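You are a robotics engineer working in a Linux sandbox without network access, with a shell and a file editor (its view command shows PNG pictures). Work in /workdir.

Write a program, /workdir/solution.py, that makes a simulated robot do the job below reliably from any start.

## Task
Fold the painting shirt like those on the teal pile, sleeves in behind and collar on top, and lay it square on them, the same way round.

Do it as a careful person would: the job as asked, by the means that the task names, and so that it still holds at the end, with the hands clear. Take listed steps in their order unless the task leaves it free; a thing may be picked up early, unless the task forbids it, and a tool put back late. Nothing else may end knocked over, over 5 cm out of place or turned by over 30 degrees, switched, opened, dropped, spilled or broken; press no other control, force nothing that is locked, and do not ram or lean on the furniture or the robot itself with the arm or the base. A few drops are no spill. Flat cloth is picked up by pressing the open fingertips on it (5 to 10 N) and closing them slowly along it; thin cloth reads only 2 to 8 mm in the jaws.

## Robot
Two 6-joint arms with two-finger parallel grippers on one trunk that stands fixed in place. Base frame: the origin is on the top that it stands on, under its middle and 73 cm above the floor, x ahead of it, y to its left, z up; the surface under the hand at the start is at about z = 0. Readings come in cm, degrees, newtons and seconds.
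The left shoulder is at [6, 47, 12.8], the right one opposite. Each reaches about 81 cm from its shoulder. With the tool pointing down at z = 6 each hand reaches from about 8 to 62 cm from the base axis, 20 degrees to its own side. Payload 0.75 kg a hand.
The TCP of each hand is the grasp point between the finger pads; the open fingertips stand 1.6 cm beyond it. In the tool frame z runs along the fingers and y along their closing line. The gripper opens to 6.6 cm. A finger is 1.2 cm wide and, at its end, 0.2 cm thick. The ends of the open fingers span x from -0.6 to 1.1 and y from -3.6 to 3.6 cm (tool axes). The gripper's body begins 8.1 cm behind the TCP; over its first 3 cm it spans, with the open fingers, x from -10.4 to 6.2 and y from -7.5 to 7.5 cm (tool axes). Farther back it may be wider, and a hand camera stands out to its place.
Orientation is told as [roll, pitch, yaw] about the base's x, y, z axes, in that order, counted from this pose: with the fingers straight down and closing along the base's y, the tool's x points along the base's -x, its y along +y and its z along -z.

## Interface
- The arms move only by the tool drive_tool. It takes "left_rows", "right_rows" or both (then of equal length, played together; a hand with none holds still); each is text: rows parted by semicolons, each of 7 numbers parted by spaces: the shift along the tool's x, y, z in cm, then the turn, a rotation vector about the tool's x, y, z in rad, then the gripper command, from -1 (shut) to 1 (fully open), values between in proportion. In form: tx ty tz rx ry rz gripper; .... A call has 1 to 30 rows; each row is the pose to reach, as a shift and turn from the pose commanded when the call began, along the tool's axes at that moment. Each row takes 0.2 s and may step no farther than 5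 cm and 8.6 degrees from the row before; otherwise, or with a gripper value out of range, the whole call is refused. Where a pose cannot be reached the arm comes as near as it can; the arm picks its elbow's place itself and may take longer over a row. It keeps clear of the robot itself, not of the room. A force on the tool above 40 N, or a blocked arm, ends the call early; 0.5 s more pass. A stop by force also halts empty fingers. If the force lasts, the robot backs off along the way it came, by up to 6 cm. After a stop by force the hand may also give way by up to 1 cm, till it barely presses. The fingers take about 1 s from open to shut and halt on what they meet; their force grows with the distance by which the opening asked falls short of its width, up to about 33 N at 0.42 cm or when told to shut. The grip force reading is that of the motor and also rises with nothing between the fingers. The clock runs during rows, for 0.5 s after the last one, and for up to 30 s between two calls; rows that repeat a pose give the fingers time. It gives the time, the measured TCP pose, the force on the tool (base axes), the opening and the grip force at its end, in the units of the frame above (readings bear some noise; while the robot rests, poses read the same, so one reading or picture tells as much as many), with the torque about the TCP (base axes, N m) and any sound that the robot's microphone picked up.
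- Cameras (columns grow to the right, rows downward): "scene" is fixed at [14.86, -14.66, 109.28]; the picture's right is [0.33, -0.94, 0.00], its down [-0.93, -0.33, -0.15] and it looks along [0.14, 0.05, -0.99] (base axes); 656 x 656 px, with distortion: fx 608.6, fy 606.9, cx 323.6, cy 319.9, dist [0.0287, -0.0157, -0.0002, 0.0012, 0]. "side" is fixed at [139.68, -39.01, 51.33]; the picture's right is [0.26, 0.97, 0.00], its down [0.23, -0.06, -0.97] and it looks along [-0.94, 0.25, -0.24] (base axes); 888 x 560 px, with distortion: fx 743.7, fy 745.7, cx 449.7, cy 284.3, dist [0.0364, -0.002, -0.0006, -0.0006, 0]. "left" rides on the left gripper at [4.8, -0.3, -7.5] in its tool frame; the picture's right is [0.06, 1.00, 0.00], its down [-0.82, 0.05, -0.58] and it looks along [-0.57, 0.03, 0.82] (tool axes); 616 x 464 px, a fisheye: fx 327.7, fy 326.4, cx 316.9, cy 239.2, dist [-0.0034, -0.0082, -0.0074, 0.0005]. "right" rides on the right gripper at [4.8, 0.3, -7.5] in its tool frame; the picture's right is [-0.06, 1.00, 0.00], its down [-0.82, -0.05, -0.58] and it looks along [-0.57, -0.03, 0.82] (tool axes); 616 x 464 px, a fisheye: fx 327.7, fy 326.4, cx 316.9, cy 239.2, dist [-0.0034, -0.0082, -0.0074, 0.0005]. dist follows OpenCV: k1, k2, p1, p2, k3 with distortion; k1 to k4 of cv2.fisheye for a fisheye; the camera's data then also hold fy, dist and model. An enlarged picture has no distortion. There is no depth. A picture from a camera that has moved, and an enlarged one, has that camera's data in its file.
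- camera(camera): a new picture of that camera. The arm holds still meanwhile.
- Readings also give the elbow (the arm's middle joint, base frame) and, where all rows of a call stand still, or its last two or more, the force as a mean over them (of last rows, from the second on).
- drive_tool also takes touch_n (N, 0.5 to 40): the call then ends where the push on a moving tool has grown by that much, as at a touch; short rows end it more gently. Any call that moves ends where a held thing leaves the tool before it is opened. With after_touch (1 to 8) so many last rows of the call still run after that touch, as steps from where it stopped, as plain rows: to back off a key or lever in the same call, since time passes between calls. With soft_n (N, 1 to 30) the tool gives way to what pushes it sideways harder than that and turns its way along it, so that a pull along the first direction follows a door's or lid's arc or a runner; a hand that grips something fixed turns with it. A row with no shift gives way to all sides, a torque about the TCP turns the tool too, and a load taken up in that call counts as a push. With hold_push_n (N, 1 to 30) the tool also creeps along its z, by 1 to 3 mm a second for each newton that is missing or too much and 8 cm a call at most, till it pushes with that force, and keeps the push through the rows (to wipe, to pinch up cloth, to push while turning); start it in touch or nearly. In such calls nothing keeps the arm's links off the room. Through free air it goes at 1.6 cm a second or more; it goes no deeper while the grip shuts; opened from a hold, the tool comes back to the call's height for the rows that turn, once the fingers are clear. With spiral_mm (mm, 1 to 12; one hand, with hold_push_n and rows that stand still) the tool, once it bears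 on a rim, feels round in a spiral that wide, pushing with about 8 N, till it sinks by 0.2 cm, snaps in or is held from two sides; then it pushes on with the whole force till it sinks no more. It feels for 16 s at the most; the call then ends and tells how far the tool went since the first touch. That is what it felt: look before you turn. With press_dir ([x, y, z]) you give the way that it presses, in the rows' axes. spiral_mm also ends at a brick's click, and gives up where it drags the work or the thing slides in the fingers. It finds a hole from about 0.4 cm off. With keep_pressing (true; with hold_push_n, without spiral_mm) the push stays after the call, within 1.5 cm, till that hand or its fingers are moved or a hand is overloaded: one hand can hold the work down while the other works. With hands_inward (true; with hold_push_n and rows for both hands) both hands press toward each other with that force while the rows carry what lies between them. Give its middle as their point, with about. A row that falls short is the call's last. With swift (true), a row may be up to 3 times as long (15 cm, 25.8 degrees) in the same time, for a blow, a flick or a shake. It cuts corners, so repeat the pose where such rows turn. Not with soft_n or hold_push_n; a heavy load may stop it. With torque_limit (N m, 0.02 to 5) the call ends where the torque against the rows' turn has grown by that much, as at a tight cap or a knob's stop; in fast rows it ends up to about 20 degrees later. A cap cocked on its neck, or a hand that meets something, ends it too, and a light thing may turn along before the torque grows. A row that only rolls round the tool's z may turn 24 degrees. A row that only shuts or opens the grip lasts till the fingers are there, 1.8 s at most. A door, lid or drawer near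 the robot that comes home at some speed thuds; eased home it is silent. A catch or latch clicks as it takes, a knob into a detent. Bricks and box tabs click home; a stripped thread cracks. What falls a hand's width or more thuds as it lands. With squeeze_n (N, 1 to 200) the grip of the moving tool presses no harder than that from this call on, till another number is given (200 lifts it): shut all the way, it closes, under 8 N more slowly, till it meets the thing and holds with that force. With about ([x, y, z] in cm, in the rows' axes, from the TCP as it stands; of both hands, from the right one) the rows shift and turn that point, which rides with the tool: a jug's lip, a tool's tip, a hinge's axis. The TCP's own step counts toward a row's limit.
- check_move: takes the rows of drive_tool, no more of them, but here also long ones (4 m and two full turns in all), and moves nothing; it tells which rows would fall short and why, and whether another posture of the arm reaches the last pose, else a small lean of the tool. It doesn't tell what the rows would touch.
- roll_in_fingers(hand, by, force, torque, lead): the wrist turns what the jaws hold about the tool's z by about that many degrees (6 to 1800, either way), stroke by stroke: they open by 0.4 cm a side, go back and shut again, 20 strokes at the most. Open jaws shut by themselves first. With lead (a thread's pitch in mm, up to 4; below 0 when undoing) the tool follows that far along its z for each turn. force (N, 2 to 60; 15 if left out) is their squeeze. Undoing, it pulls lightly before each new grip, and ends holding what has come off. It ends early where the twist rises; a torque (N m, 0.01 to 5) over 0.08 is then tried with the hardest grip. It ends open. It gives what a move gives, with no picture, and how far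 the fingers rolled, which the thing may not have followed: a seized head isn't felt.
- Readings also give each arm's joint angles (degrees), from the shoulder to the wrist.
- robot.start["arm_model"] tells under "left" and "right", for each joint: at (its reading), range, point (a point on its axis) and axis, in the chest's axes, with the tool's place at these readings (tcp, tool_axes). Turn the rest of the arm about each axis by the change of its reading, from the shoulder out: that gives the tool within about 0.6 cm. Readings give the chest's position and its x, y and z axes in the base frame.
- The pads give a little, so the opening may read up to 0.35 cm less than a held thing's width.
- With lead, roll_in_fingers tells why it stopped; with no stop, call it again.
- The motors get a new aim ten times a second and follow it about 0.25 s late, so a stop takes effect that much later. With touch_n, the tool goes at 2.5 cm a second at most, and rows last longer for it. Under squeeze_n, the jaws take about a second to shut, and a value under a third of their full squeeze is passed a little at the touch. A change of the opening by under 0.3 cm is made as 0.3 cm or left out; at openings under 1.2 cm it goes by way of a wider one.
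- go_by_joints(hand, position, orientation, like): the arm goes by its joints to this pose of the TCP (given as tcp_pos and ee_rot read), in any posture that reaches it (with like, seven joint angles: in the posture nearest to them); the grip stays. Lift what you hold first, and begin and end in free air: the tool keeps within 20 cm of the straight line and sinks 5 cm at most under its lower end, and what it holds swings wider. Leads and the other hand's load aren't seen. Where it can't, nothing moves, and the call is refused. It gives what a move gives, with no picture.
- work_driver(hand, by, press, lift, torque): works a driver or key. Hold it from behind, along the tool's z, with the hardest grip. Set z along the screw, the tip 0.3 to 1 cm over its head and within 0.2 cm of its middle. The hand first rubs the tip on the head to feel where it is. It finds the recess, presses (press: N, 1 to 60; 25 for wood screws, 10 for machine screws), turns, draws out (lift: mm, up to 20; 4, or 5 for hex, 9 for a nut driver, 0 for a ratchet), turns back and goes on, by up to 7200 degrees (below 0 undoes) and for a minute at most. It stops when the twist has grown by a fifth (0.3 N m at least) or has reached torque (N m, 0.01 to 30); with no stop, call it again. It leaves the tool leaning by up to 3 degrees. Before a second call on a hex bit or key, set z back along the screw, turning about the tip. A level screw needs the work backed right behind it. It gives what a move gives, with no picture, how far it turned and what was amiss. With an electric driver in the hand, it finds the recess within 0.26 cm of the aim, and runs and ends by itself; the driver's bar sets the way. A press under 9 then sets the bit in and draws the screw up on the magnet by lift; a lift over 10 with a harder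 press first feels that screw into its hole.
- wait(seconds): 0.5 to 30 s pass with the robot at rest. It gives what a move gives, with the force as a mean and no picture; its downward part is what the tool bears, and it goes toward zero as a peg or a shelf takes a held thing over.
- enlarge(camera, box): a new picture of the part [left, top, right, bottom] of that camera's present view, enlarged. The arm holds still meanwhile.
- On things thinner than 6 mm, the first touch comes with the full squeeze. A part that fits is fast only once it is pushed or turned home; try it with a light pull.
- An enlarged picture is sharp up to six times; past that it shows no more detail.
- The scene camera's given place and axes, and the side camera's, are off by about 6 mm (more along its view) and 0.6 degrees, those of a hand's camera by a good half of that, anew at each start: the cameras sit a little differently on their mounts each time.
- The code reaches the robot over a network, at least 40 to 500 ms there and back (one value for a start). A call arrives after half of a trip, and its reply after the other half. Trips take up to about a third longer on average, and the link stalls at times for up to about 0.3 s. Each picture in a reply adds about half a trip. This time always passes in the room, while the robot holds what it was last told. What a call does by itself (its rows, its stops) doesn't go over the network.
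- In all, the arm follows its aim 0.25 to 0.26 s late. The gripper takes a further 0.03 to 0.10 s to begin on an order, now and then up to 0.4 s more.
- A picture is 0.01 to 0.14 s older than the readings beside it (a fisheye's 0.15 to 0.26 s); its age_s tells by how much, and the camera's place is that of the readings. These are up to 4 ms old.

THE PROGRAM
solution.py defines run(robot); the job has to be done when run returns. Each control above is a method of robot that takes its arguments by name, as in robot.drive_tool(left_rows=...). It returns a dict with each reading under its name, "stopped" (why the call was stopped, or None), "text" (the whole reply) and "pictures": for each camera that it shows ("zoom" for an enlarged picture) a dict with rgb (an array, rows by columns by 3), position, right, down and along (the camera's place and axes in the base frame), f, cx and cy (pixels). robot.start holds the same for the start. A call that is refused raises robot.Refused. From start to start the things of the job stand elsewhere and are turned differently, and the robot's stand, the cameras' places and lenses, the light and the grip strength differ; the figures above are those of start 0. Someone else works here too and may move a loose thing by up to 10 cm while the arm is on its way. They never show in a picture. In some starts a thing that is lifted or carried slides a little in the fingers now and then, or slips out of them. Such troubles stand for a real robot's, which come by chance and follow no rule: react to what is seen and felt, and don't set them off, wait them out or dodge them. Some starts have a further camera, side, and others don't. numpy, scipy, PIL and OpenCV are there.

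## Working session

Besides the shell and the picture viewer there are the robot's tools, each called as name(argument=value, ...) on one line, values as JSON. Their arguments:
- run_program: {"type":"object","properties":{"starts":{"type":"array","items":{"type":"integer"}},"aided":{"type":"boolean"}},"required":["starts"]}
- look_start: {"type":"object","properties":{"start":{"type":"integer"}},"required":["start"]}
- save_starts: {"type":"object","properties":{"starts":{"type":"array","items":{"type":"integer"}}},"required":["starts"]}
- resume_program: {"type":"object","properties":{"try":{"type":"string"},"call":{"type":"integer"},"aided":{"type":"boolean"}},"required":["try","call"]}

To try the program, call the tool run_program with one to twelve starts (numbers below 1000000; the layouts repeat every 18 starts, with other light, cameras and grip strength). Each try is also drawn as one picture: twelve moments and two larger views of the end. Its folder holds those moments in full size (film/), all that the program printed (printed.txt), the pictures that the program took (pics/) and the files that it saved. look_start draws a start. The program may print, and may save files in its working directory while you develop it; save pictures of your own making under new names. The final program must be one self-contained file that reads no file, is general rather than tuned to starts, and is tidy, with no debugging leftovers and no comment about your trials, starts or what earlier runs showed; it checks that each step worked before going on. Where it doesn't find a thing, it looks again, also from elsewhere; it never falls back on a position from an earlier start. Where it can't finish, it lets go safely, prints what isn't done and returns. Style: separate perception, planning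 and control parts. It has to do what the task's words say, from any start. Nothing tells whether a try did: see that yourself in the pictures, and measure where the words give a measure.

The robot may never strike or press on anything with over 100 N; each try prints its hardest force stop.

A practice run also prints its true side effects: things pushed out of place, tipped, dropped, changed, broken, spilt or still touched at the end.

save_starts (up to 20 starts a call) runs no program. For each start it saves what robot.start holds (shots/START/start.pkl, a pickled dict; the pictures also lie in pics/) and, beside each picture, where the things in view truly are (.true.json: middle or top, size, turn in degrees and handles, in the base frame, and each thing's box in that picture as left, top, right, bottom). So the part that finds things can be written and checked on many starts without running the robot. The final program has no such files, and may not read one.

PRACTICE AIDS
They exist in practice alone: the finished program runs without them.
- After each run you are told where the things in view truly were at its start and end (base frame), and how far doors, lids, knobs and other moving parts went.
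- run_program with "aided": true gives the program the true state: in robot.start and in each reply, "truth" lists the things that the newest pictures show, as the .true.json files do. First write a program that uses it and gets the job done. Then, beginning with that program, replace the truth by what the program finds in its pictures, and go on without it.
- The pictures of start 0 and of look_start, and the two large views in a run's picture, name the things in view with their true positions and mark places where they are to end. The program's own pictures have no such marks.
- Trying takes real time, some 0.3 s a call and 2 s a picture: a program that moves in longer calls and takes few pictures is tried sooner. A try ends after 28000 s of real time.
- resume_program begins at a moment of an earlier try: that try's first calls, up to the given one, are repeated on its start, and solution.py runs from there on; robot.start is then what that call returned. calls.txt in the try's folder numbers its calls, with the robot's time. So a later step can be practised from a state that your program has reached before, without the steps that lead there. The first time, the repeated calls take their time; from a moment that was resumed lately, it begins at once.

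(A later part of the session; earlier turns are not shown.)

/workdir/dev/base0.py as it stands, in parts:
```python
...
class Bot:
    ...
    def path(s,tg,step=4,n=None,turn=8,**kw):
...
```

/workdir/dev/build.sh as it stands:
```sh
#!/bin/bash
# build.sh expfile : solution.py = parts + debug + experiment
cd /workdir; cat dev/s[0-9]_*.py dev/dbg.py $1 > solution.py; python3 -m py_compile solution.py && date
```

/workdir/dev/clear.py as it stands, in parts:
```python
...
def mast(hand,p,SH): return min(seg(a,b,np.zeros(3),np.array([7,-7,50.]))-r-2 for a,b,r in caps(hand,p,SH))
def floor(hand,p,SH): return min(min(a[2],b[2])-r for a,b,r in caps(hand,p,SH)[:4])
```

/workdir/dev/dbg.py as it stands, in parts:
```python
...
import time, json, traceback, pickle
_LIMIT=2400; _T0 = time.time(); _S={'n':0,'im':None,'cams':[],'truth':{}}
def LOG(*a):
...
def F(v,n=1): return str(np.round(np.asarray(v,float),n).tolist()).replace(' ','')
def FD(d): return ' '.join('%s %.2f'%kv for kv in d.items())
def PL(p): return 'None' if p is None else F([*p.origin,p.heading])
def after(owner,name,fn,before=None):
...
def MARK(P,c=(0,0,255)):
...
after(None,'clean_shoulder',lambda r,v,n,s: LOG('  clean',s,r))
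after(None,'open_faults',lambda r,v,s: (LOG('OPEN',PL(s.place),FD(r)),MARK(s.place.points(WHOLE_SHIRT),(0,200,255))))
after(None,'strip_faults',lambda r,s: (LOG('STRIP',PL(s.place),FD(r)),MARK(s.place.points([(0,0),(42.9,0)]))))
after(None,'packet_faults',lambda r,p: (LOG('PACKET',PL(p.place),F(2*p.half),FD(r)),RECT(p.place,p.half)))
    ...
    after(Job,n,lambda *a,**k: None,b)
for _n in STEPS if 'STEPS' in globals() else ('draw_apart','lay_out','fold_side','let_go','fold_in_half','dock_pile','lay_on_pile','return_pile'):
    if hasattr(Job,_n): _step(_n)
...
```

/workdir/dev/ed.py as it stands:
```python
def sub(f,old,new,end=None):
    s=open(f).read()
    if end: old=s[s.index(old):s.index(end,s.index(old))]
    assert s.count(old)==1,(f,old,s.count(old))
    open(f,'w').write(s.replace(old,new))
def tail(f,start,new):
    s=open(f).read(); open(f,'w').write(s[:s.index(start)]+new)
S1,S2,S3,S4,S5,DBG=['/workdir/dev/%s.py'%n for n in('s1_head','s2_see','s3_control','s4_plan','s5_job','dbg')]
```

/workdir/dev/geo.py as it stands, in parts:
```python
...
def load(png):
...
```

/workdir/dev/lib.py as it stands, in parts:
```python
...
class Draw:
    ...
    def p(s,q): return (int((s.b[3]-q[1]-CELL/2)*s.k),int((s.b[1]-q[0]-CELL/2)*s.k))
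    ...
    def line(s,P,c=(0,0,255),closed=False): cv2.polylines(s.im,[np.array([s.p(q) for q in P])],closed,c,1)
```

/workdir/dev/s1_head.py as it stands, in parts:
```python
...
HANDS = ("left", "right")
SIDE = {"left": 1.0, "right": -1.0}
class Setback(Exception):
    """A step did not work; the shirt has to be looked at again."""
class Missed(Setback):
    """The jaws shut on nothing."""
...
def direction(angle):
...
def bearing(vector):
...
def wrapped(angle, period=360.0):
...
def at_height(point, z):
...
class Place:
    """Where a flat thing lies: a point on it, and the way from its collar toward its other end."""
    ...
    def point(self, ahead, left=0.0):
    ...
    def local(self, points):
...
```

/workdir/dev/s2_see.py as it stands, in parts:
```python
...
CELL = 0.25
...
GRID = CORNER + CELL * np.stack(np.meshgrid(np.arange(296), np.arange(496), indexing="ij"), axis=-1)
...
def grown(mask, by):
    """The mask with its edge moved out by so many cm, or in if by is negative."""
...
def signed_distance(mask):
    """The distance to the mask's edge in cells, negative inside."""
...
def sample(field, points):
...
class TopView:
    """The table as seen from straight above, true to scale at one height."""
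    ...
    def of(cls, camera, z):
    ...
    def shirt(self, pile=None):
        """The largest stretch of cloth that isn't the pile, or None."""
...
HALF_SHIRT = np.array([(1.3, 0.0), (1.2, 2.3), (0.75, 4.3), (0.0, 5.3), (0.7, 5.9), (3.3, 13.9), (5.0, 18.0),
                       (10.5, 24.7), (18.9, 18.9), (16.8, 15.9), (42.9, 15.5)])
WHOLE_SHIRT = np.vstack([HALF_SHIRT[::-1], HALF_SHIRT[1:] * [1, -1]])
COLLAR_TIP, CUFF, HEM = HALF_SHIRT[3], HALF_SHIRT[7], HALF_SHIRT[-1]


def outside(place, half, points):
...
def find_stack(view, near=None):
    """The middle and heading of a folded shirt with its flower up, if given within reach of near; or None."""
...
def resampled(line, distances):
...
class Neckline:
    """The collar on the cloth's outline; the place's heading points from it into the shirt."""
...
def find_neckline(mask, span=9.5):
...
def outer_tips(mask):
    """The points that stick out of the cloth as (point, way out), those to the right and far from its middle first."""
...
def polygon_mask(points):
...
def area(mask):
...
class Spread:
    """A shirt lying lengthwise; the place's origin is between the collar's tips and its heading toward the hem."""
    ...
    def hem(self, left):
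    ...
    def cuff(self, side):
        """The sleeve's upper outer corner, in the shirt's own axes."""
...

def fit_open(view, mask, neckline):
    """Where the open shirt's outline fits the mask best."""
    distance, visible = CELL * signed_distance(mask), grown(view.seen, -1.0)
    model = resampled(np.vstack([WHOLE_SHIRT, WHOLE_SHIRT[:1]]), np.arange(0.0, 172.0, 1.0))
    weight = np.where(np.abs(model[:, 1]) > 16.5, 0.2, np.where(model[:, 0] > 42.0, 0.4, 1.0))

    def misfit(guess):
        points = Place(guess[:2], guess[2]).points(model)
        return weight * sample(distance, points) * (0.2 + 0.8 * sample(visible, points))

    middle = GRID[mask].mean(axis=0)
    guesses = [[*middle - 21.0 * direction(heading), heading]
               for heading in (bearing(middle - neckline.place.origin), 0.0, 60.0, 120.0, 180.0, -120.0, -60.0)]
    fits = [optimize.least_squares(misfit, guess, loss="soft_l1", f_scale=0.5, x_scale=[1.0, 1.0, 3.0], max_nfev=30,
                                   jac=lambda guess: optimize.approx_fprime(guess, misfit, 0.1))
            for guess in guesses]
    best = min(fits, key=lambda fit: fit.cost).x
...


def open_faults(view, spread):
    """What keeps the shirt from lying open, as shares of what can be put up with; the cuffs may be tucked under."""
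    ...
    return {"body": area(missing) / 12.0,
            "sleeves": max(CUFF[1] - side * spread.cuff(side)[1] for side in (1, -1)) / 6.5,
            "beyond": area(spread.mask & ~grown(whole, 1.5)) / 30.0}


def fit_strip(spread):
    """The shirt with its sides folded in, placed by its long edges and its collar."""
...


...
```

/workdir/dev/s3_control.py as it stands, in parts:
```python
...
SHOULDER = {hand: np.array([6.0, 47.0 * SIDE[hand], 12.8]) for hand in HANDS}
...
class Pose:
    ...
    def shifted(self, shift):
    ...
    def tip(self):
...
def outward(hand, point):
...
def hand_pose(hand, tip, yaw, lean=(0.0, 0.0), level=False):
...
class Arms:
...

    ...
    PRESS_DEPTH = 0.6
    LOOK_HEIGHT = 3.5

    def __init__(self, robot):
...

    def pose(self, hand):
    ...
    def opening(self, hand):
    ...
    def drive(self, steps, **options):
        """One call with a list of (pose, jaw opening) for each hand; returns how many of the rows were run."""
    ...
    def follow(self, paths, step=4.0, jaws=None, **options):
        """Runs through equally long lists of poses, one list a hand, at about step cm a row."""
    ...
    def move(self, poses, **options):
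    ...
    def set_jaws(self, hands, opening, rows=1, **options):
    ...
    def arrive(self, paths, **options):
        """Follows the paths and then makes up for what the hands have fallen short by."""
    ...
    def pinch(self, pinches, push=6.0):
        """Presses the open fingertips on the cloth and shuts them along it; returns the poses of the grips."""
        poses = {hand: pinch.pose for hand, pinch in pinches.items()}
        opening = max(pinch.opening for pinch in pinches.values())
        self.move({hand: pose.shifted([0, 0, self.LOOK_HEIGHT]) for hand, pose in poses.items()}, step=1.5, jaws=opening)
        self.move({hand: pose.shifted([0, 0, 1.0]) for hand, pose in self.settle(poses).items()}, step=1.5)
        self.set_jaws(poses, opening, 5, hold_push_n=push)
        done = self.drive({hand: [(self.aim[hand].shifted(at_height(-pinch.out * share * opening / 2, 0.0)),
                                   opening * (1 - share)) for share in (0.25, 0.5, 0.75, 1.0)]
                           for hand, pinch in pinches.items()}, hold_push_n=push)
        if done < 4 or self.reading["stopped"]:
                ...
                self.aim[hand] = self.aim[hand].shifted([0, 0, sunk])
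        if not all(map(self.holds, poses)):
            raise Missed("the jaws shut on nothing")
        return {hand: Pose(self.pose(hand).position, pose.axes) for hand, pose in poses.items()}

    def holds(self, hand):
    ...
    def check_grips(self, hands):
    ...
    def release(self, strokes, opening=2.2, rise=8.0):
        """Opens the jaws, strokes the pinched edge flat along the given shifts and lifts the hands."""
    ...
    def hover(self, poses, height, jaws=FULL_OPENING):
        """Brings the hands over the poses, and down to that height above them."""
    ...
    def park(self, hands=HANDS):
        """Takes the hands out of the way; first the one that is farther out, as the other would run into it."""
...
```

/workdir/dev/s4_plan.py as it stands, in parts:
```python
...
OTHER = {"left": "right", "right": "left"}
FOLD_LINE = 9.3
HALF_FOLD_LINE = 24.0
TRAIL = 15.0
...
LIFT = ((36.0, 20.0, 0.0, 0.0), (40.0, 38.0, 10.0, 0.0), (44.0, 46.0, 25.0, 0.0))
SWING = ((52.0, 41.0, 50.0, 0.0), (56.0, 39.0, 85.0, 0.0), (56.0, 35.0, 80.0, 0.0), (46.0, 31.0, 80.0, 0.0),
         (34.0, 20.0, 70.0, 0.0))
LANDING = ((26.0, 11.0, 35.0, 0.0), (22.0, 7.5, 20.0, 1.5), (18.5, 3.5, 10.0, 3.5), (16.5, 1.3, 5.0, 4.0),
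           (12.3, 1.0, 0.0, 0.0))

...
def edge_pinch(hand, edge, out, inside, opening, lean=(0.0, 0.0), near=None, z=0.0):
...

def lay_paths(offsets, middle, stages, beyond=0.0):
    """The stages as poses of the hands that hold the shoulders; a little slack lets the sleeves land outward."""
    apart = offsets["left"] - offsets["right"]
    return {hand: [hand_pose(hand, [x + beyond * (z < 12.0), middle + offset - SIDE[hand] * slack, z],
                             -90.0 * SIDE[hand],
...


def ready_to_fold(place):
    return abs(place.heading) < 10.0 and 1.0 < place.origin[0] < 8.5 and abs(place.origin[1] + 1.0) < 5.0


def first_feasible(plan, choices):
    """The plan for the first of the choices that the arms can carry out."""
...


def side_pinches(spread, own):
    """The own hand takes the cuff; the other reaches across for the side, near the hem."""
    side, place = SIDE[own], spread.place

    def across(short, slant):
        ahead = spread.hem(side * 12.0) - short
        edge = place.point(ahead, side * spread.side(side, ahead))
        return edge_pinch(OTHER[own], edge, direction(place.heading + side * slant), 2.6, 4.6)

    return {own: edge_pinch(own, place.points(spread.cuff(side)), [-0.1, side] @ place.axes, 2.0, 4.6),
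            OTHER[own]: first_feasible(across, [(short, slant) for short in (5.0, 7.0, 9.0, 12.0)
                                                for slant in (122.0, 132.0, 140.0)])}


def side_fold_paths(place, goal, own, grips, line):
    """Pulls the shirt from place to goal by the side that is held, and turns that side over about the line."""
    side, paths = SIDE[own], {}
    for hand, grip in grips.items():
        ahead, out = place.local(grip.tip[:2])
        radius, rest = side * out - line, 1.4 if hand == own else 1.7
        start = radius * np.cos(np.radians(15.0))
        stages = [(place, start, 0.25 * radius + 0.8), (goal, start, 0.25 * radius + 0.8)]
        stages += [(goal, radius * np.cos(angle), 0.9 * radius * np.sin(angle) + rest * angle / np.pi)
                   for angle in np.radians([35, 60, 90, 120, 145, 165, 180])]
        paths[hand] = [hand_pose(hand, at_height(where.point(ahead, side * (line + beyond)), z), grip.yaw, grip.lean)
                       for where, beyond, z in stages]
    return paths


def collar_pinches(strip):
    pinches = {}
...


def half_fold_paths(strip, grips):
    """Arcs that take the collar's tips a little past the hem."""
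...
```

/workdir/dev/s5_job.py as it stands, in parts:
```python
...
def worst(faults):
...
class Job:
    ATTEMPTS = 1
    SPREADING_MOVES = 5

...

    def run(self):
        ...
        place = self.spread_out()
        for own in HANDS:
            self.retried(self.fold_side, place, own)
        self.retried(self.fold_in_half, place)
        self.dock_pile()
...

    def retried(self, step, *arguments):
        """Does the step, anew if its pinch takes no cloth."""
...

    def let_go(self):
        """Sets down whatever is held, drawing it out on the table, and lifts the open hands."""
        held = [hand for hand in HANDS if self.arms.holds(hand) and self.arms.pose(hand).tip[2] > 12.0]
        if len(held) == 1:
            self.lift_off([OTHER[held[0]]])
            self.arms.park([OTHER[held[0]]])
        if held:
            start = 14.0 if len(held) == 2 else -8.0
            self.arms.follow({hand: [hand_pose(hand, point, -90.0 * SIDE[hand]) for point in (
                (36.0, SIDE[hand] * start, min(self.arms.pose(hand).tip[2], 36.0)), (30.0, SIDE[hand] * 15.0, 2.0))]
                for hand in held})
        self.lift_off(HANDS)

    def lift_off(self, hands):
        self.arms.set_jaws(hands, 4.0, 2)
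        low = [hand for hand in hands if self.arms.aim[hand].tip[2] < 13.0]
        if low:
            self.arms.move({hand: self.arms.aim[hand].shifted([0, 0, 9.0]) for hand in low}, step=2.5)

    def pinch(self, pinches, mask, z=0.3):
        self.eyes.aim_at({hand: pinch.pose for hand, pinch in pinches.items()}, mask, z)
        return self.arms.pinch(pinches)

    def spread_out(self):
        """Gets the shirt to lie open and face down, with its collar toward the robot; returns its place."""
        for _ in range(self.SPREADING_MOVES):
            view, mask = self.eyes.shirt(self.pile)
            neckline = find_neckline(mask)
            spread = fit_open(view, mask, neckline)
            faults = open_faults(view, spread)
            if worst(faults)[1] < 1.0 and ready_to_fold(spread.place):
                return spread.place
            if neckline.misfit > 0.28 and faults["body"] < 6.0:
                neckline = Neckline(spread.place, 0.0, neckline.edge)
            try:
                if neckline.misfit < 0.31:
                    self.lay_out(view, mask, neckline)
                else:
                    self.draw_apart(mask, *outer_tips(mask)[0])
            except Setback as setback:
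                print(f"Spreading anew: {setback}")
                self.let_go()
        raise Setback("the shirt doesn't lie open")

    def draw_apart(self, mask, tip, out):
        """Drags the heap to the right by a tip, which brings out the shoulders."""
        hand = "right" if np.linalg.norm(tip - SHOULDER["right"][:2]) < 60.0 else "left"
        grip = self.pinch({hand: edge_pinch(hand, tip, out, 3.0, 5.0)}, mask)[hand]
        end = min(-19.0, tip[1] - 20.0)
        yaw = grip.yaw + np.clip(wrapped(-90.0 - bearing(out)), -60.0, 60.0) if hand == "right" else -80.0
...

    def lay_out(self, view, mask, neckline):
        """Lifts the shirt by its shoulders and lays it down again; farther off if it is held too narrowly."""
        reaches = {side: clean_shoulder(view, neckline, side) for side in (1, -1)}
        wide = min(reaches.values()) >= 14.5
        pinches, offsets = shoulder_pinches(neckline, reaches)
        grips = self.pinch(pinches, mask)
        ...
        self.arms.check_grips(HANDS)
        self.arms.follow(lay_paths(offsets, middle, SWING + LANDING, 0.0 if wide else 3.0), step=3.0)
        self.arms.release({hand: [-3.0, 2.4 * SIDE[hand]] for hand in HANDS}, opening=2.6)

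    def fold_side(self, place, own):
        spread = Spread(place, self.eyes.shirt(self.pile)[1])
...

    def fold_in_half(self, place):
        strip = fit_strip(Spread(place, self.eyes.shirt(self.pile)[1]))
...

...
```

View /workdir/dev/m1.png

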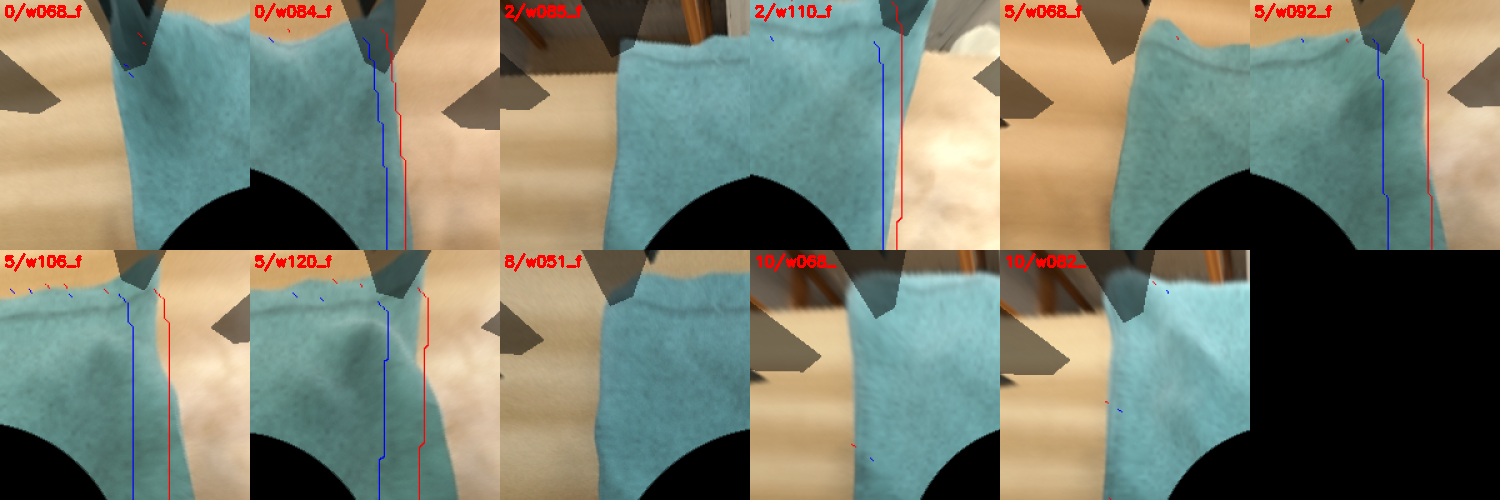

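View /workdir/dev/m2.png

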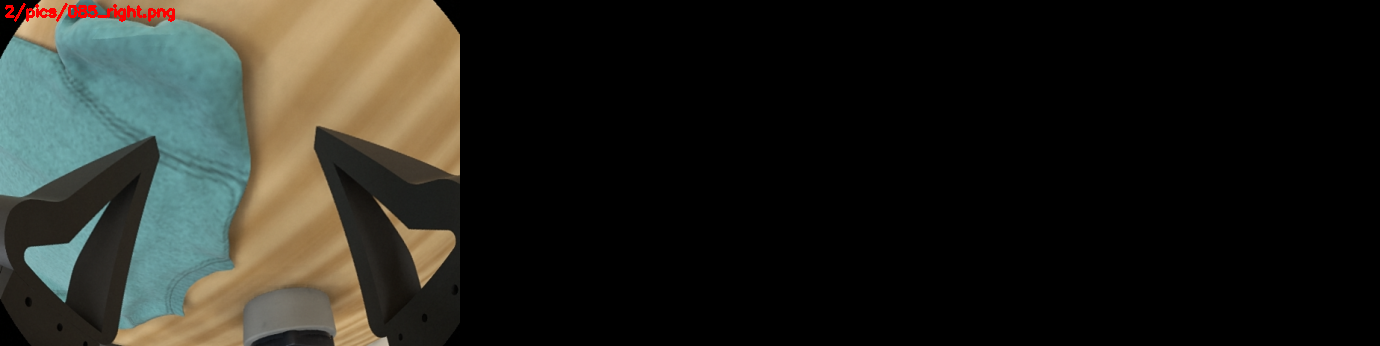

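```bash
cd /workdir
python3 - <<'E'
import sys; sys.path.insert(0,'/workdir/dev')
from ed import *
# perception
sub(S2,'def fit_open(view, mask, neckline):','''def fit_shirt(view, mask, headings, folded=()):
    """Where the shirt's outline, without the sides that are folded in, fits the mask best."""
    distance, visible = CELL * signed_distance(mask), grown(view.seen, -1.0)
    model = resampled(np.vstack([WHOLE_SHIRT, WHOLE_SHIRT[:1]]), np.arange(0.0, 172.0, 1.0))
    for side in folded:
        model = model[side * model[:, 1] < FOLD_LINE - 2.0]
    weight = np.where(np.abs(model[:, 1]) > 16.5, 0.2, np.where(model[:, 0] > 42.0, 0.4, 1.0))
    middle, own_middle = GRID[mask].mean(axis=0), np.array([21.0, -3.6 * sum(folded)])

    def misfit(guess):
        place = Place(guess[:2], guess[2])
        points = place.points(model)
        return np.append(weight * sample(distance, points) * (0.2 + 0.8 * sample(visible, points)),
                         np.maximum(np.linalg.norm(place.points(own_middle) - middle) - 5.0, 0.0) * np.ones(30))

    fits = [optimize.least_squares(misfit, [*Place(middle, heading).points(-own_middle), heading], loss="soft_l1",
                                   f_scale=0.5, x_scale=[1.0, 1.0, 3.0], max_nfev=30,
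                                   jac=lambda guess: optimize.approx_fprime(guess, misfit, 0.1))
            for heading in headings]
    best = min(fits, key=lambda fit: fit.cost).x
    return Spread(Place(best[:2], wrapped(best[2])), mask)


def wrinkled(view, spread):
    """The area of the body on which light and shade show folds."""
    body = polygon_mask(spread.place.points([(6.0, -12.0), (6.0, 12.0), (38.0, 12.0), (38.0, -12.0)]))
    ridges = ndimage.gaussian_filter(view.shade, 0.35 / CELL) - ndimage.gaussian_filter(view.shade, 1.2 / CELL)
    return area(body & grown(spread.mask, -2.5) & (np.abs(ridges) > 0.05))


''',end='def open_faults')
sub(S2,'''for side in (1, -1)) / 6.5,
''','''for side in (1, -1)) / 7.0,
            "wrinkles": wrinkled(view, spread) / 25.0,
''')
sub(S2,'def fit_strip(spread):','''def side_fold_faults(spread, side):
    rows = np.arange(5.0, 40.0, 1.0)
    edge = np.array([spread.side(side, row) for row in rows])
    slope, middle = np.polyfit(rows - 22.0, edge, 1)
    return {"off the line": abs(middle - FOLD_LINE) / 2.0, "askew": abs(slope) * 42.0 / 3.0,
            "uneven": np.abs(edge - middle - slope * (rows - 22.0)).max() / 1.8}


def fit_strip(spread):''')
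sub(S2,'''COLLAR_TIP, CUFF, HEM = HALF_SHIRT[3], HALF_SHIRT[7], HALF_SHIRT[-1]
''','''COLLAR_TIP, CUFF, HEM = HALF_SHIRT[3], HALF_SHIRT[7], HALF_SHIRT[-1]
FOLD_LINE = 9.3
''')
sub(S4,'FOLD_LINE = 9.3\nHALF','HEM_GRIP = 37.0\nHALF')
# plan
sub(S4,'def ready_to_fold(place):','''def lengthwise(place):
    return abs(place.heading) < 25.0 and place.origin[0] < 15.0 and abs(place.origin[1]) < 14.0


def working_place(own, aside):
    """Where the shirt should lie to have its own side folded: shifted toward the hand that has to reach across."""
    return Place(np.array([6.0, -SIDE[own] * aside]), 0.0)


def slide_paths(spread, goal):
    """Two fingertips pressed on the leading side, near its ends, take the shirt to the goal."""
    place = spread.place
    far = "left" if goal.point(25.0)[1] > place.point(25.0)[1] else "right"
    side = SIDE[far]
    spots = {far: (36.0, side * (min(spread.side(side, 36.0), HEM[1]) - 2.2)), OTHER[far]: (7.5, side * 7.2)}
    length = max(np.linalg.norm(goal.points(spot) - place.points(spot)) for spot in spots.values())
    stages = [Place(place.origin + share * (goal.origin - place.origin),
                    place.heading + share * (goal.heading - place.heading))
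              for share in np.linspace(0.0, 1.0, 2 + int(length / 1.5))]
    paths = {}
    for hand, spot in spots.items():
        ends = [hand_pose(hand, at_height(end.points(spot), 0.3), bearing(outward(hand, goal.points(spot))))
                for end in (place, goal)]
        lean = max((end.lean for end in ends), key=np.linalg.norm)
        paths[hand] = [hand_pose(hand, at_height(stage.points(spot), 0.3), ends[1].yaw, lean) for stage in stages]
    return paths


''',end='def first_feasible')
sub(S4,'def side_pinches(spread, own):','''def side_pinches(spread, own):
    """The own hand takes the cuff; the other reaches across for the side, near the hem."""
    side, place = SIDE[own], spread.place

    def across(ahead, slant):
        edge = place.point(ahead, side * spread.side(side, ahead))
        return edge_pinch(OTHER[own], edge, direction(place.heading + side * slant), 2.7, 4.6, z=0.2)

    return {own: edge_pinch(own, place.points(spread.cuff(side)), [-0.1, side] @ place.axes, 2.2, 4.6),
            OTHER[own]: first_feasible(across, [(HEM_GRIP - short, slant) for short in (0.0, 3.0)
                                                for slant in (118.0, 130.0, 140.0)])}


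def side_fold_paths(place, goal, own, grips, line):
    """Pulls the shirt from place to goal by the side that is held, and turns that side over about the line."""
    side, paths = SIDE[own], {}
    for hand, grip in grips.items():
        ahead, out = place.local(grip.tip[:2])
        radius, rest = side * out - line, 1.4 if hand == own else 1.7
        stages = [(place, radius - 0.2, 2.0), (goal, radius - 0.2, 2.0)]
        stages += [(goal, radius * np.cos(angle), 0.9 * radius * np.sin(angle) + rest * angle / np.pi)
                   for angle in np.radians([35, 60, 90, 120, 145, 165, 180])]
        paths[hand] = [hand_pose(hand, at_height(where.point(ahead, side * (line + beyond)), z), grip.yaw, grip.lean)
                       for where, beyond, z in stages]
    return paths


''',end='def collar_pinches')
sub(S4,'''def lay_paths(offsets, middle, stages, beyond=0.0):''','''def lay_paths(offsets, middle, stages):''')
sub(S4,'[x + beyond * (z < 12.0), middle','[x, middle')
sub(S4,'''LANDING = ((26.0, 11.0, 35.0, 0.0), (22.0, 7.5, 20.0, 1.5), (18.5, 3.5, 10.0, 3.5), (16.5, 1.3, 5.0, 4.0),
           (12.3, 1.0, 0.0, 0.0))''','''LANDING = ((28.0, 11.0, 35.0, 0.0), (24.0, 7.5, 20.0, 1.5), (20.5, 3.5, 10.0, 3.5), (18.5, 1.3, 5.0, 4.0),
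           (14.3, 1.0, 0.0, 0.0))''')
sub(S4,'(34.0, 20.0, 70.0, 0.0))','(36.0, 20.0, 65.0, 0.0))')
# control
sub(S3,'''        self.set_jaws(poses, opening, 5, hold_push_n=push)
''','''        self.set_jaws(poses, opening, 5, hold_push_n=push)
        grips = {hand: Pose(self.pose(hand).position - at_height(pinch.out * opening / 2, 0.0), pinch.pose.axes)
                 for hand, pinch in pinches.items()}
''')
sub(S3,'''        if not all(map(self.holds, poses)):
            raise Missed("the jaws shut on nothing")
        return {hand: Pose(self.pose(hand).position, pose.axes) for hand, pose in poses.items()}
''','''        if not all(self.holds(hand) and self.opening(hand) > self.FIRM_GRIP for hand in poses):
            raise Missed("the jaws took too little cloth")
        return grips

    def slide(self, paths, push=4.0):
        """Presses the fingertips on the cloth at the paths' first poses and takes it along them."""
        self.hover({hand: path[0] for hand, path in paths.items()}, 1.2, jaws=1.5)
        self.set_jaws(paths, 1.5, 6, hold_push_n=push)
        self.drive({hand: [(pose.shifted([0, 0, 1.2]), 1.5) for pose in path[1:]] for hand, path in paths.items()},
                   hold_push_n=push)
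        self.move({hand: self.aim[hand].shifted([0, 0, 8.0]) for hand in paths}, step=2.5)
''')
sub(S3,'''returns the poses of the grips."""''','''returns where they took hold."""''')
sub(S3,'''    LOOK_HEIGHT = 3.5
''','''    LOOK_HEIGHT = 4.5
    FIRM_GRIP = 0.205
''')
sub(S3,'''        self.move({hand: pose.shifted([0, 0, self.LOOK_HEIGHT]) for hand, pose in poses.items()}, step=1.5, jaws=opening)
''','''        self.move({hand: pose.shifted([0, 0, 3.0]) for hand, pose in poses.items()}, step=1.5, jaws=opening)
''')
# job
sub(S5,'''        for own in HANDS:
            self.retried(self.fold_side, place, own)
''','''        place = self.retried(self.fold_side, place, "left", ())
        place = self.retried(self.fold_side, place, "right", (1,))
''')
sub(S5,'    def spread_out(self):','''    def spread_out(self):
        """Gets the shirt to lie open and face down, with its collar toward the robot; returns its place."""
        for _ in range(self.SPREADING_MOVES):
            view, mask = self.eyes.shirt(self.pile)
            neckline = find_neckline(mask)
            if area(mask) > 900.0:
                spread = fit_shirt(view, mask, np.arange(0.0, 360.0, 60.0))
                faults = open_faults(view, spread)
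                if worst(faults)[1] < 1.0 and lengthwise(spread.place):
                    return spread.place
                if neckline.misfit > 0.28 and faults["body"] < 6.0:
                    neckline = Neckline(spread.place, 0.0, neckline.edge)
            try:
                if neckline.misfit < 0.3:
                    self.retried_at_once(self.lay_out, view, mask, neckline)
                else:
                    self.draw_apart(mask, *outer_tips(mask)[0])
            except Setback as setback:
                print(f"Spreading anew: {setback}")
                self.let_go()
        raise Setback("the shirt doesn't lie open")

    def retried_at_once(self, step, *arguments):
        step(*arguments)

''',end='    def draw_apart')
sub(S5,'''        """Lifts the shirt by its shoulders and lays it down again; farther off if it is held too narrowly."""
''','''        """Lifts the shirt by its shoulders and lays it down again."""
''')
sub(S5,'''        wide = min(reaches.values()) >= 14.5
''','')
sub(S5,'SWING + LANDING, 0.0 if wide else 3.0), step','SWING + LANDING), step')
sub(S5,'    def fold_side(self, place, own):','''    def locate(self, heading, folded):
        spread = fit_shirt(*self.eyes.shirt(self.pile), (heading - 12.0, heading + 12.0), folded)
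        for side in folded:
            side_fold_faults(spread, side)
        return spread

    def slide_shirt(self, spread, goal):
        self.arms.slide(slide_paths(spread, goal))

    def fold_side(self, place, own, folded):
        """Folds the own hand's side in, given which sides are folded already; returns the shirt's new place."""
        spread, start, goal = self.locate(place.heading, folded), working_place(own, 9.0), working_place(own, 3.0)
        for _ in range(2):
            if max(np.linalg.norm(spread.place.point(ahead) - start.point(ahead)) for ahead in (0.0, HEM_GRIP)) > 3.0:
                self.slide_shirt(spread, start)
                spread = self.locate(start.heading, folded)
        grips = self.pinch(side_pinches(spread, own), spread.mask, 0.5)
        paths = side_fold_paths(spread.place, goal, own, grips, FOLD_LINE)
        self.arms.follow({hand: path[:2] for hand, path in paths.items()}, step=2.0)
        if not all(map(self.arms.holds, HANDS)):
            raise Missed("the side has slipped out of the jaws")
        self.arms.arrive({hand: path[2:] for hand, path in paths.items()}, step=2.5)
        self.arms.check_grips(HANDS)
        self.arms.release({hand: [0.0, -2.0 * SIDE[own]] @ goal.axes for hand in HANDS})
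        return goal

''',end='    def fold_in_half')
sub(S5,'SPREADING_MOVES = 5','SPREADING_MOVES = 7')
sub(DBG,"('draw_apart','lay_out','fold_side',","('draw_apart','lay_out','fold_side','slide_shirt',")
sub(DBG,"after(None,'strip_faults'","""after(None,'fit_shirt',lambda r,v,m,h,f=(): (LOG('FIT',PL(r.place),'cuffs',F([r.cuff(1),r.cuff(-1)])),MARK(r.place.points(WHOLE_SHIRT),(0,200,255))))
def _edges(s): return ' '.join(F([s.side(d,a) for a in (5,10,16,22,28,34,40)]) for d in (1,-1))
after(None,'side_fold_faults',lambda r,s,d: LOG('SIDE',FD(r),_edges(s)))
after(None,'strip_faults'""")
sub(DBG,"LOG('STRIP',PL(s.place),FD(r))","LOG('STRIP',PL(s.place),FD(r),_edges(s))")
sub(DBG,"(LOG('OPEN',PL(s.place),FD(r)),MARK(s.place.points(WHOLE_SHIRT),(0,200,255)))","LOG('OPEN',FD(r))")
E
cat > dev/t5.py <<'E'
from lib import *; from clear import *
def show(paths):
    print('  gap',[round(gap(l,r,SHOULDER),1) for l,r in zip(paths['left'],paths['right'])])
    for h in HANDS: print('  ',h,'mast %.1f floor %.1f'%(min(mast(h,p,SHOULDER) for p in paths[h]),min(floor(h,p,SHOULDER) for p in paths[h])),'yaw %.0f'%paths[h][0].yaw,np.round([paths[h][0].tip,paths[h][-1].tip]).tolist(),'lean',[round(np.linalg.norm(p.lean)) for p in paths[h]])
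def sp(x,y,h):
    place=Place(np.array([x,y],float),h); return Spread(place,polygon_mask(place.points(WHOLE_SHIRT)))
for own in HANDS:
    s=sp(6,-9*SIDE[own],0)
    P=side_pinches(s,own); grips={h:p.pose.shifted(at_height(-p.out*p.opening/2,0)) for h,p in P.items()}
    print('fold',own); show({h:[grips[h]]+p for h,p in side_fold_paths(s.place,working_place(own,3),own,grips,9.3).items()})
for s,own in ((sp(7,0,0),'left'),(sp(12,-3,10),'left'),(sp(6,-3,0),'right'),(sp(6,-13,-5),'left')):
    print('slide',own); show(slide_paths(s,working_place(own,9)))
for y in (0,3):
    s=sp(6,y,0); P=collar_pinches(s); print('half'); show({h:[P[h].pose]+p for h,p in half_fold_paths(s,{h:p.pose for h,p in P.items()}).items()})
for off in (15.7,12,7):
    print('lay',off); show(lay_paths({'left':15.7,'right':-off},-1,LIFT+SWING+LANDING))
E
cd dev; python3 t5.py | sed 's/np.float64//g; s/[()]//g'
```

```text
fold left
  gap [9.6, 9.7, 10.0, 10.5, 9.2, 6.6, 3.4, 3.4, 4.4, 4.4]
   left mast 6.1 floor 7.8 yaw 6 [[17.0, 13.0, 0.0], [17.0, -7.0, 1.0]] lean [0, 0, 0, 0, 0, 0, 4, 6, 8, 8]
   right mast 17.9 floor 4.6 yaw 28 [[44.0, 4.0, 0.0], [44.0, 2.0, 2.0]] lean [30, 30, 37, 36, 35, 31, 30, 30, 30, 30]
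fold right
  gap [9.6, 9.6, 9.9, 10.4, 9.2, 6.5, 3.3, 3.2, 4.3, 4.3]
   left mast 21.9 floor 4.6 yaw -28 [[44.0, -4.0, 0.0], [44.0, -2.0, 2.0]] lean [30, 30, 37, 36, 35, 31, 30, 30, 30, 30]
   right mast 5.4 floor 7.8 yaw -6 [[17.0, -13.0, 0.0], [17.0, 7.0, 1.0]] lean [0, 0, 0, 0, 0, 0, 4, 6, 8, 8]
slide left
  gap [13.5, 13.5, 13.5, 13.5, 13.5, 13.5, 13.5, 13.5]
   left mast 6.6 floor 5.2 yaw -83 [[14.0, -7.0, 0.0], [14.0, -16.0, 0.0]] lean [30, 30, 30, 30, 30, 30, 30, 30]
   right mast 26.0 floor 8.1 yaw 34 [[43.0, -13.0, 0.0], [42.0, -22.0, 0.0]] lean [0, 0, 0, 0, 0, 0, 0, 0]
slide left
  gap [12.3, 12.3, 12.3, 12.4, 12.4, 12.4, 12.5, 12.6, 12.6, 12.7, 12.8]
   left mast 9.7 floor 5.2 yaw -83 [[21.0, -9.0, 0.0], [14.0, -16.0, 0.0]] lean [30, 30, 30, 30, 30, 30, 30, 30, 30, 30, 30]
   right mast 27.1 floor 7.8 yaw 34 [[50.0, -10.0, 0.0], [42.0, -22.0, 0.0]] lean [4, 4, 4, 4, 4, 4, 4, 4, 4, 4, 4]
slide right
  gap [13.5, 13.5, 13.5, 13.5, 13.5, 13.5, 13.5, 13.5, 13.5, 13.5]
   left mast 31.9 floor 8.1 yaw -34 [[42.0, 10.0, 0.0], [42.0, 22.0, 0.0]] lean [0, 0, 0, 0, 0, 0, 0, 0, 0, 0]
   right mast 5.8 floor 5.2 yaw 83 [[14.0, 4.0, 0.0], [14.0, 16.0, 0.0]] lean [30, 30, 30, 30, 30, 30, 30, 30, 30, 30]
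slide left
  gap [11.1, 11.2, 11.3, 11.3, 11.4, 11.5]
   left mast 26.7 floor 6.6 yaw -50 [[43.0, -3.0, 0.0], [42.0, 4.0, 0.0]] lean [16, 16, 16, 16, 16, 16]
   right mast 4.0 floor 7.9 yaw 81 [[14.0, -6.0, 0.0], [14.0, -2.0, 0.0]] lean [10, 10, 10, 10, 10, 10]
half
  gap [10.1, 9.6, 8.9, 8.4, 8.1, 8.1, 8.3, 8.7, 9.1]
   left mast 6.7 floor 3.3 yaw -115 [[8.0, 7.0, 0.0], [52.0, 7.0, 2.0]] lean [37, 36, 35, 34, 34, 33, 32, 32, 32]
   right mast 3.6 floor 3.3 yaw 115 [[8.0, -7.0, 0.0], [52.0, -7.0, 2.0]] lean [37, 36, 35, 34, 34, 33, 32, 32, 32]
half
  gap [10.1, 9.6, 8.9, 8.4, 8.1, 8.0, 8.3, 8.7, 9.1]
   left mast 8.9 floor 3.6 yaw -115 [[8.0, 10.0, 0.0], [52.0, 10.0, 2.0]] lean [35, 34, 34, 33, 33, 32, 32, 32, 32]
   right mast 2.5 floor 2.9 yaw 115 [[8.0, -4.0, 0.0], [52.0, -4.0, 2.0]] lean [39, 38, 37, 36, 35, 34, 33, 32, 32]
lay 15.7
  gap [10.4, 16.6, 16.8, 11.4, 10.4, 10.4, 10.4, 10.4, 10.4, 7.4, 5.6, 5.7, 10.4]
   left mast 10.8 floor 8.4 yaw -90 [[36.0, 15.0, 20.0], [14.0, 15.0, 1.0]] lean [0, 31, 55, 60, 85, 80, 80, 65, 35, 20, 11, 9, 0]
   right mast 9.8 floor 8.4 yaw 90 [[36.0, -17.0, 20.0], [14.0, -17.0, 1.0]] lean [0, 28, 52, 58, 85, 80, 80, 65, 35, 20, 11, 9, 0]
lay 12
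  gap [6.7, 13.7, 13.4, 8.4, 6.7, 6.7, 6.7, 6.7, 6.7, 5.4, 6.0, 6.2, 6.7]
   left mast 10.8 floor 7.3 yaw -90 [[36.0, 15.0, 20.0], [14.0, 15.0, 1.0]] lean [0, 31, 55, 60, 85, 80, 80, 65, 35, 20, 18, 18, 0]
   right mast 8.9 floor 7.3 yaw 90 [[36.0, -13.0, 20.0], [14.0, -13.0, 1.0]] lean [0, 33, 57, 62, 85, 80, 80, 65, 35, 20, 18, 18, 2]
lay 7
  gap [5.8, 12.4, 14.2, 6.1, 1.9, 2.2, 2.2, 3.0, 4.8, 5.7, 6.9, 7.4, 5.8]
   left mast 11.9 floor 5.5 yaw -90 [[36.0, 15.0, 20.0], [14.0, 15.0, 1.0]] lean [10, 30, 52, 57, 85, 80, 80, 65, 36, 26, 29, 31, 10]
   right mast 6.5 floor 5.5 yaw 90 [[36.0, -8.0, 20.0], [14.0, -8.0, 1.0]] lean [10, 39, 60, 68, 85, 80, 80, 65, 36, 26, 29, 31, 10]
```

```bash
cd /workdir; python3 - <<'E'
import sys; sys.path.insert(0,'/workdir/dev')
from ed import *
sub(S5,'self.retried_at_once(self.lay_out, view, mask, neckline)','self.lay_out(view, mask, neckline)')
sub(S5,'    def retried_at_once','',end='    def draw_apart')
sub(S5,'    def let_go(self):','''    def let_go(self):
        """Sets down whatever is held and lifts the open hands."""
        for step in (self.set_down, self.lift_off):
            try:
                step()
            except Setback as setback:
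                print(f"While letting go: {setback}")

    def set_down(self):
        """Lowers cloth that hangs from the hands, drawing it out on the table."""
        held = [hand for hand in HANDS if self.arms.holds(hand) and self.arms.pose(hand).tip[2] > 14.0]
        if len(held) == 1:
            self.lift_off([OTHER[held[0]]])
            self.arms.park([OTHER[held[0]]])
        if held:
            start = 14.0 if len(held) == 2 else -8.0
            self.arms.follow({hand: [hand_pose(hand, point, -90.0 * SIDE[hand]) for point in (
                (38.0, SIDE[hand] * start, min(self.arms.pose(hand).tip[2], 36.0)), (24.0, SIDE[hand] * 15.0, 2.0))]
                for hand in held})

''',end='    def lift_off')
sub(S5,'def lift_off(self, hands):','def lift_off(self, hands=HANDS):')
sub(DBG,'_LIMIT=2400','_LIMIT=2100')
E
cat > dev/t7.py <<'E'
from lib import *
for s,n in ((0,45),(0,62),(2,45),(2,62),(2,79),(3,45),(3,62),(3,79),(4,71),(5,45),(5,62),(8,45),(10,45),(10,62),(0,79),(5,101),(8,62)):
    fs=sorted(glob.glob('/workdir/runs/044_start%d/pics/*scene.png'%s)); 
    vs=sorted(glob.glob('/workdir/runs/044_start%d/v*.png'%s)); k=[i for i,v in enumerate(vs) if '/v%03d'%n in v][0]
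    cam=load(fs[k+2]); view=TopView.of(cam,0.5); pile=find_stack(TopView.of(cam,4.2)); mask=view.shirt(pile); t=time.time()
    if 'fold' in vs[k]:
        sp=fit_shirt(view,mask,(-12,12),(1,)); print(s,n,sp.place,side_fold_faults(sp,1),time.time()-t)
    else:
        sp=fit_shirt(view,mask,np.arange(0,360,60.)); print(s,n,int(area(mask)),np.round(sp.place.origin,1),round(sp.place.heading),{k:round(float(v),2) for k,v in open_faults(view,sp).items()},round(time.time()-t,1))
E
cd dev; python3 t7.py | sed 's/np.float64//g'
```

```text
0 45 623 [42.2 18.5] -133 {'body': 41.86, 'sleeves': 1.47, 'wrinkles': 7.25, 'beyond': 0.19} 0.1
0 62 1387 [9.4 1.2] 3 {'body': 0.26, 'sleeves': 0.6, 'wrinkles': 1.85, 'beyond': 0.0} 0.1
2 45 562 [ 32.3 -24.4] 128 {'body': 42.44, 'sleeves': 2.8, 'wrinkles': 6.76, 'beyond': 0.0} 0.1
2 62 1214 [3.4 3.6] -17 {'body': 3.74, 'sleeves': 0.56, 'wrinkles': 7.3, 'beyond': 0.01} 0.1
2 79 1241 [9.7 0.6] 5 {'body': 1.35, 'sleeves': 0.61, 'wrinkles': 0.47, 'beyond': 0.0} 0.1
3 45 565 [37.1 20.1] -127 {'body': 45.15, 'sleeves': 1.79, 'wrinkles': 7.0, 'beyond': 0.37} 0.1
3 62 1225 [10.2 -1.3] 11 {'body': 1.65, 'sleeves': 0.93, 'wrinkles': 2.86, 'beyond': 0.0} 0.1
3 79 1380 [10.8 -2.3] 6 {'body': 0.02, 'sleeves': 0.9, 'wrinkles': 0.05, 'beyond': 0.0} 0.1
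4 71 607 [ 35.1 -37.3] 117 {'body': 42.41, 'sleeves': 2.41, 'wrinkles': 7.05, 'beyond': 0.15} 0.1
5 45 526 [42.3 12. ] -135 {'body': 48.15, 'sleeves': 1.7, 'wrinkles': 6.42, 'beyond': 0.23} 0.1
5 62 1302 [11.5 -2.9] 8 {'body': 2.54, 'sleeves': 0.67, 'wrinkles': 1.24, 'beyond': 0.0} 0.1
8 45 615 [35.9 21. ] -121 {'body': 40.67, 'sleeves': 1.46, 'wrinkles': 6.79, 'beyond': 0.02} 0.1
10 45 542 [ 33.7 -18.6] 128 {'body': 44.19, 'sleeves': 2.61, 'wrinkles': 6.63, 'beyond': 0.03} 0.1
10 62 1165 [10.   0.3] 6 {'body': 2.62, 'sleeves': 0.78, 'wrinkles': 0.7, 'beyond': 0.0} 0.1
0 79 Place(origin=array([4.73446979, 1.93966194]), heading=(0.3793817427239219)) {'off the line': (4.731428571428575), 'askew': (2.674901960784314), 'uneven': (1.9505291005291048)} 0.024808406829833984
5 101 Place(origin=array([ 5.84469222, -2.66454004]), heading=(1.5464553041659883)) {'off the line': (1.9328571428571428), 'askew': (4.5419607843137255), 'uneven': (1.7574540927482103)} 0.020091533660888672
8 62 Place(origin=array([ 4.82346902, -0.21651023]), heading=(-3.3801357313730307)) {'off the line': (4.562857142857148), 'askew': (2.7129411764705886), 'uneven': (2.3444444444444508)} 0.02098870277404785
```

```bash
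cd /workdir; dev/build.sh dev/none.py
```

```text
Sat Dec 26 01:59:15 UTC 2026
```

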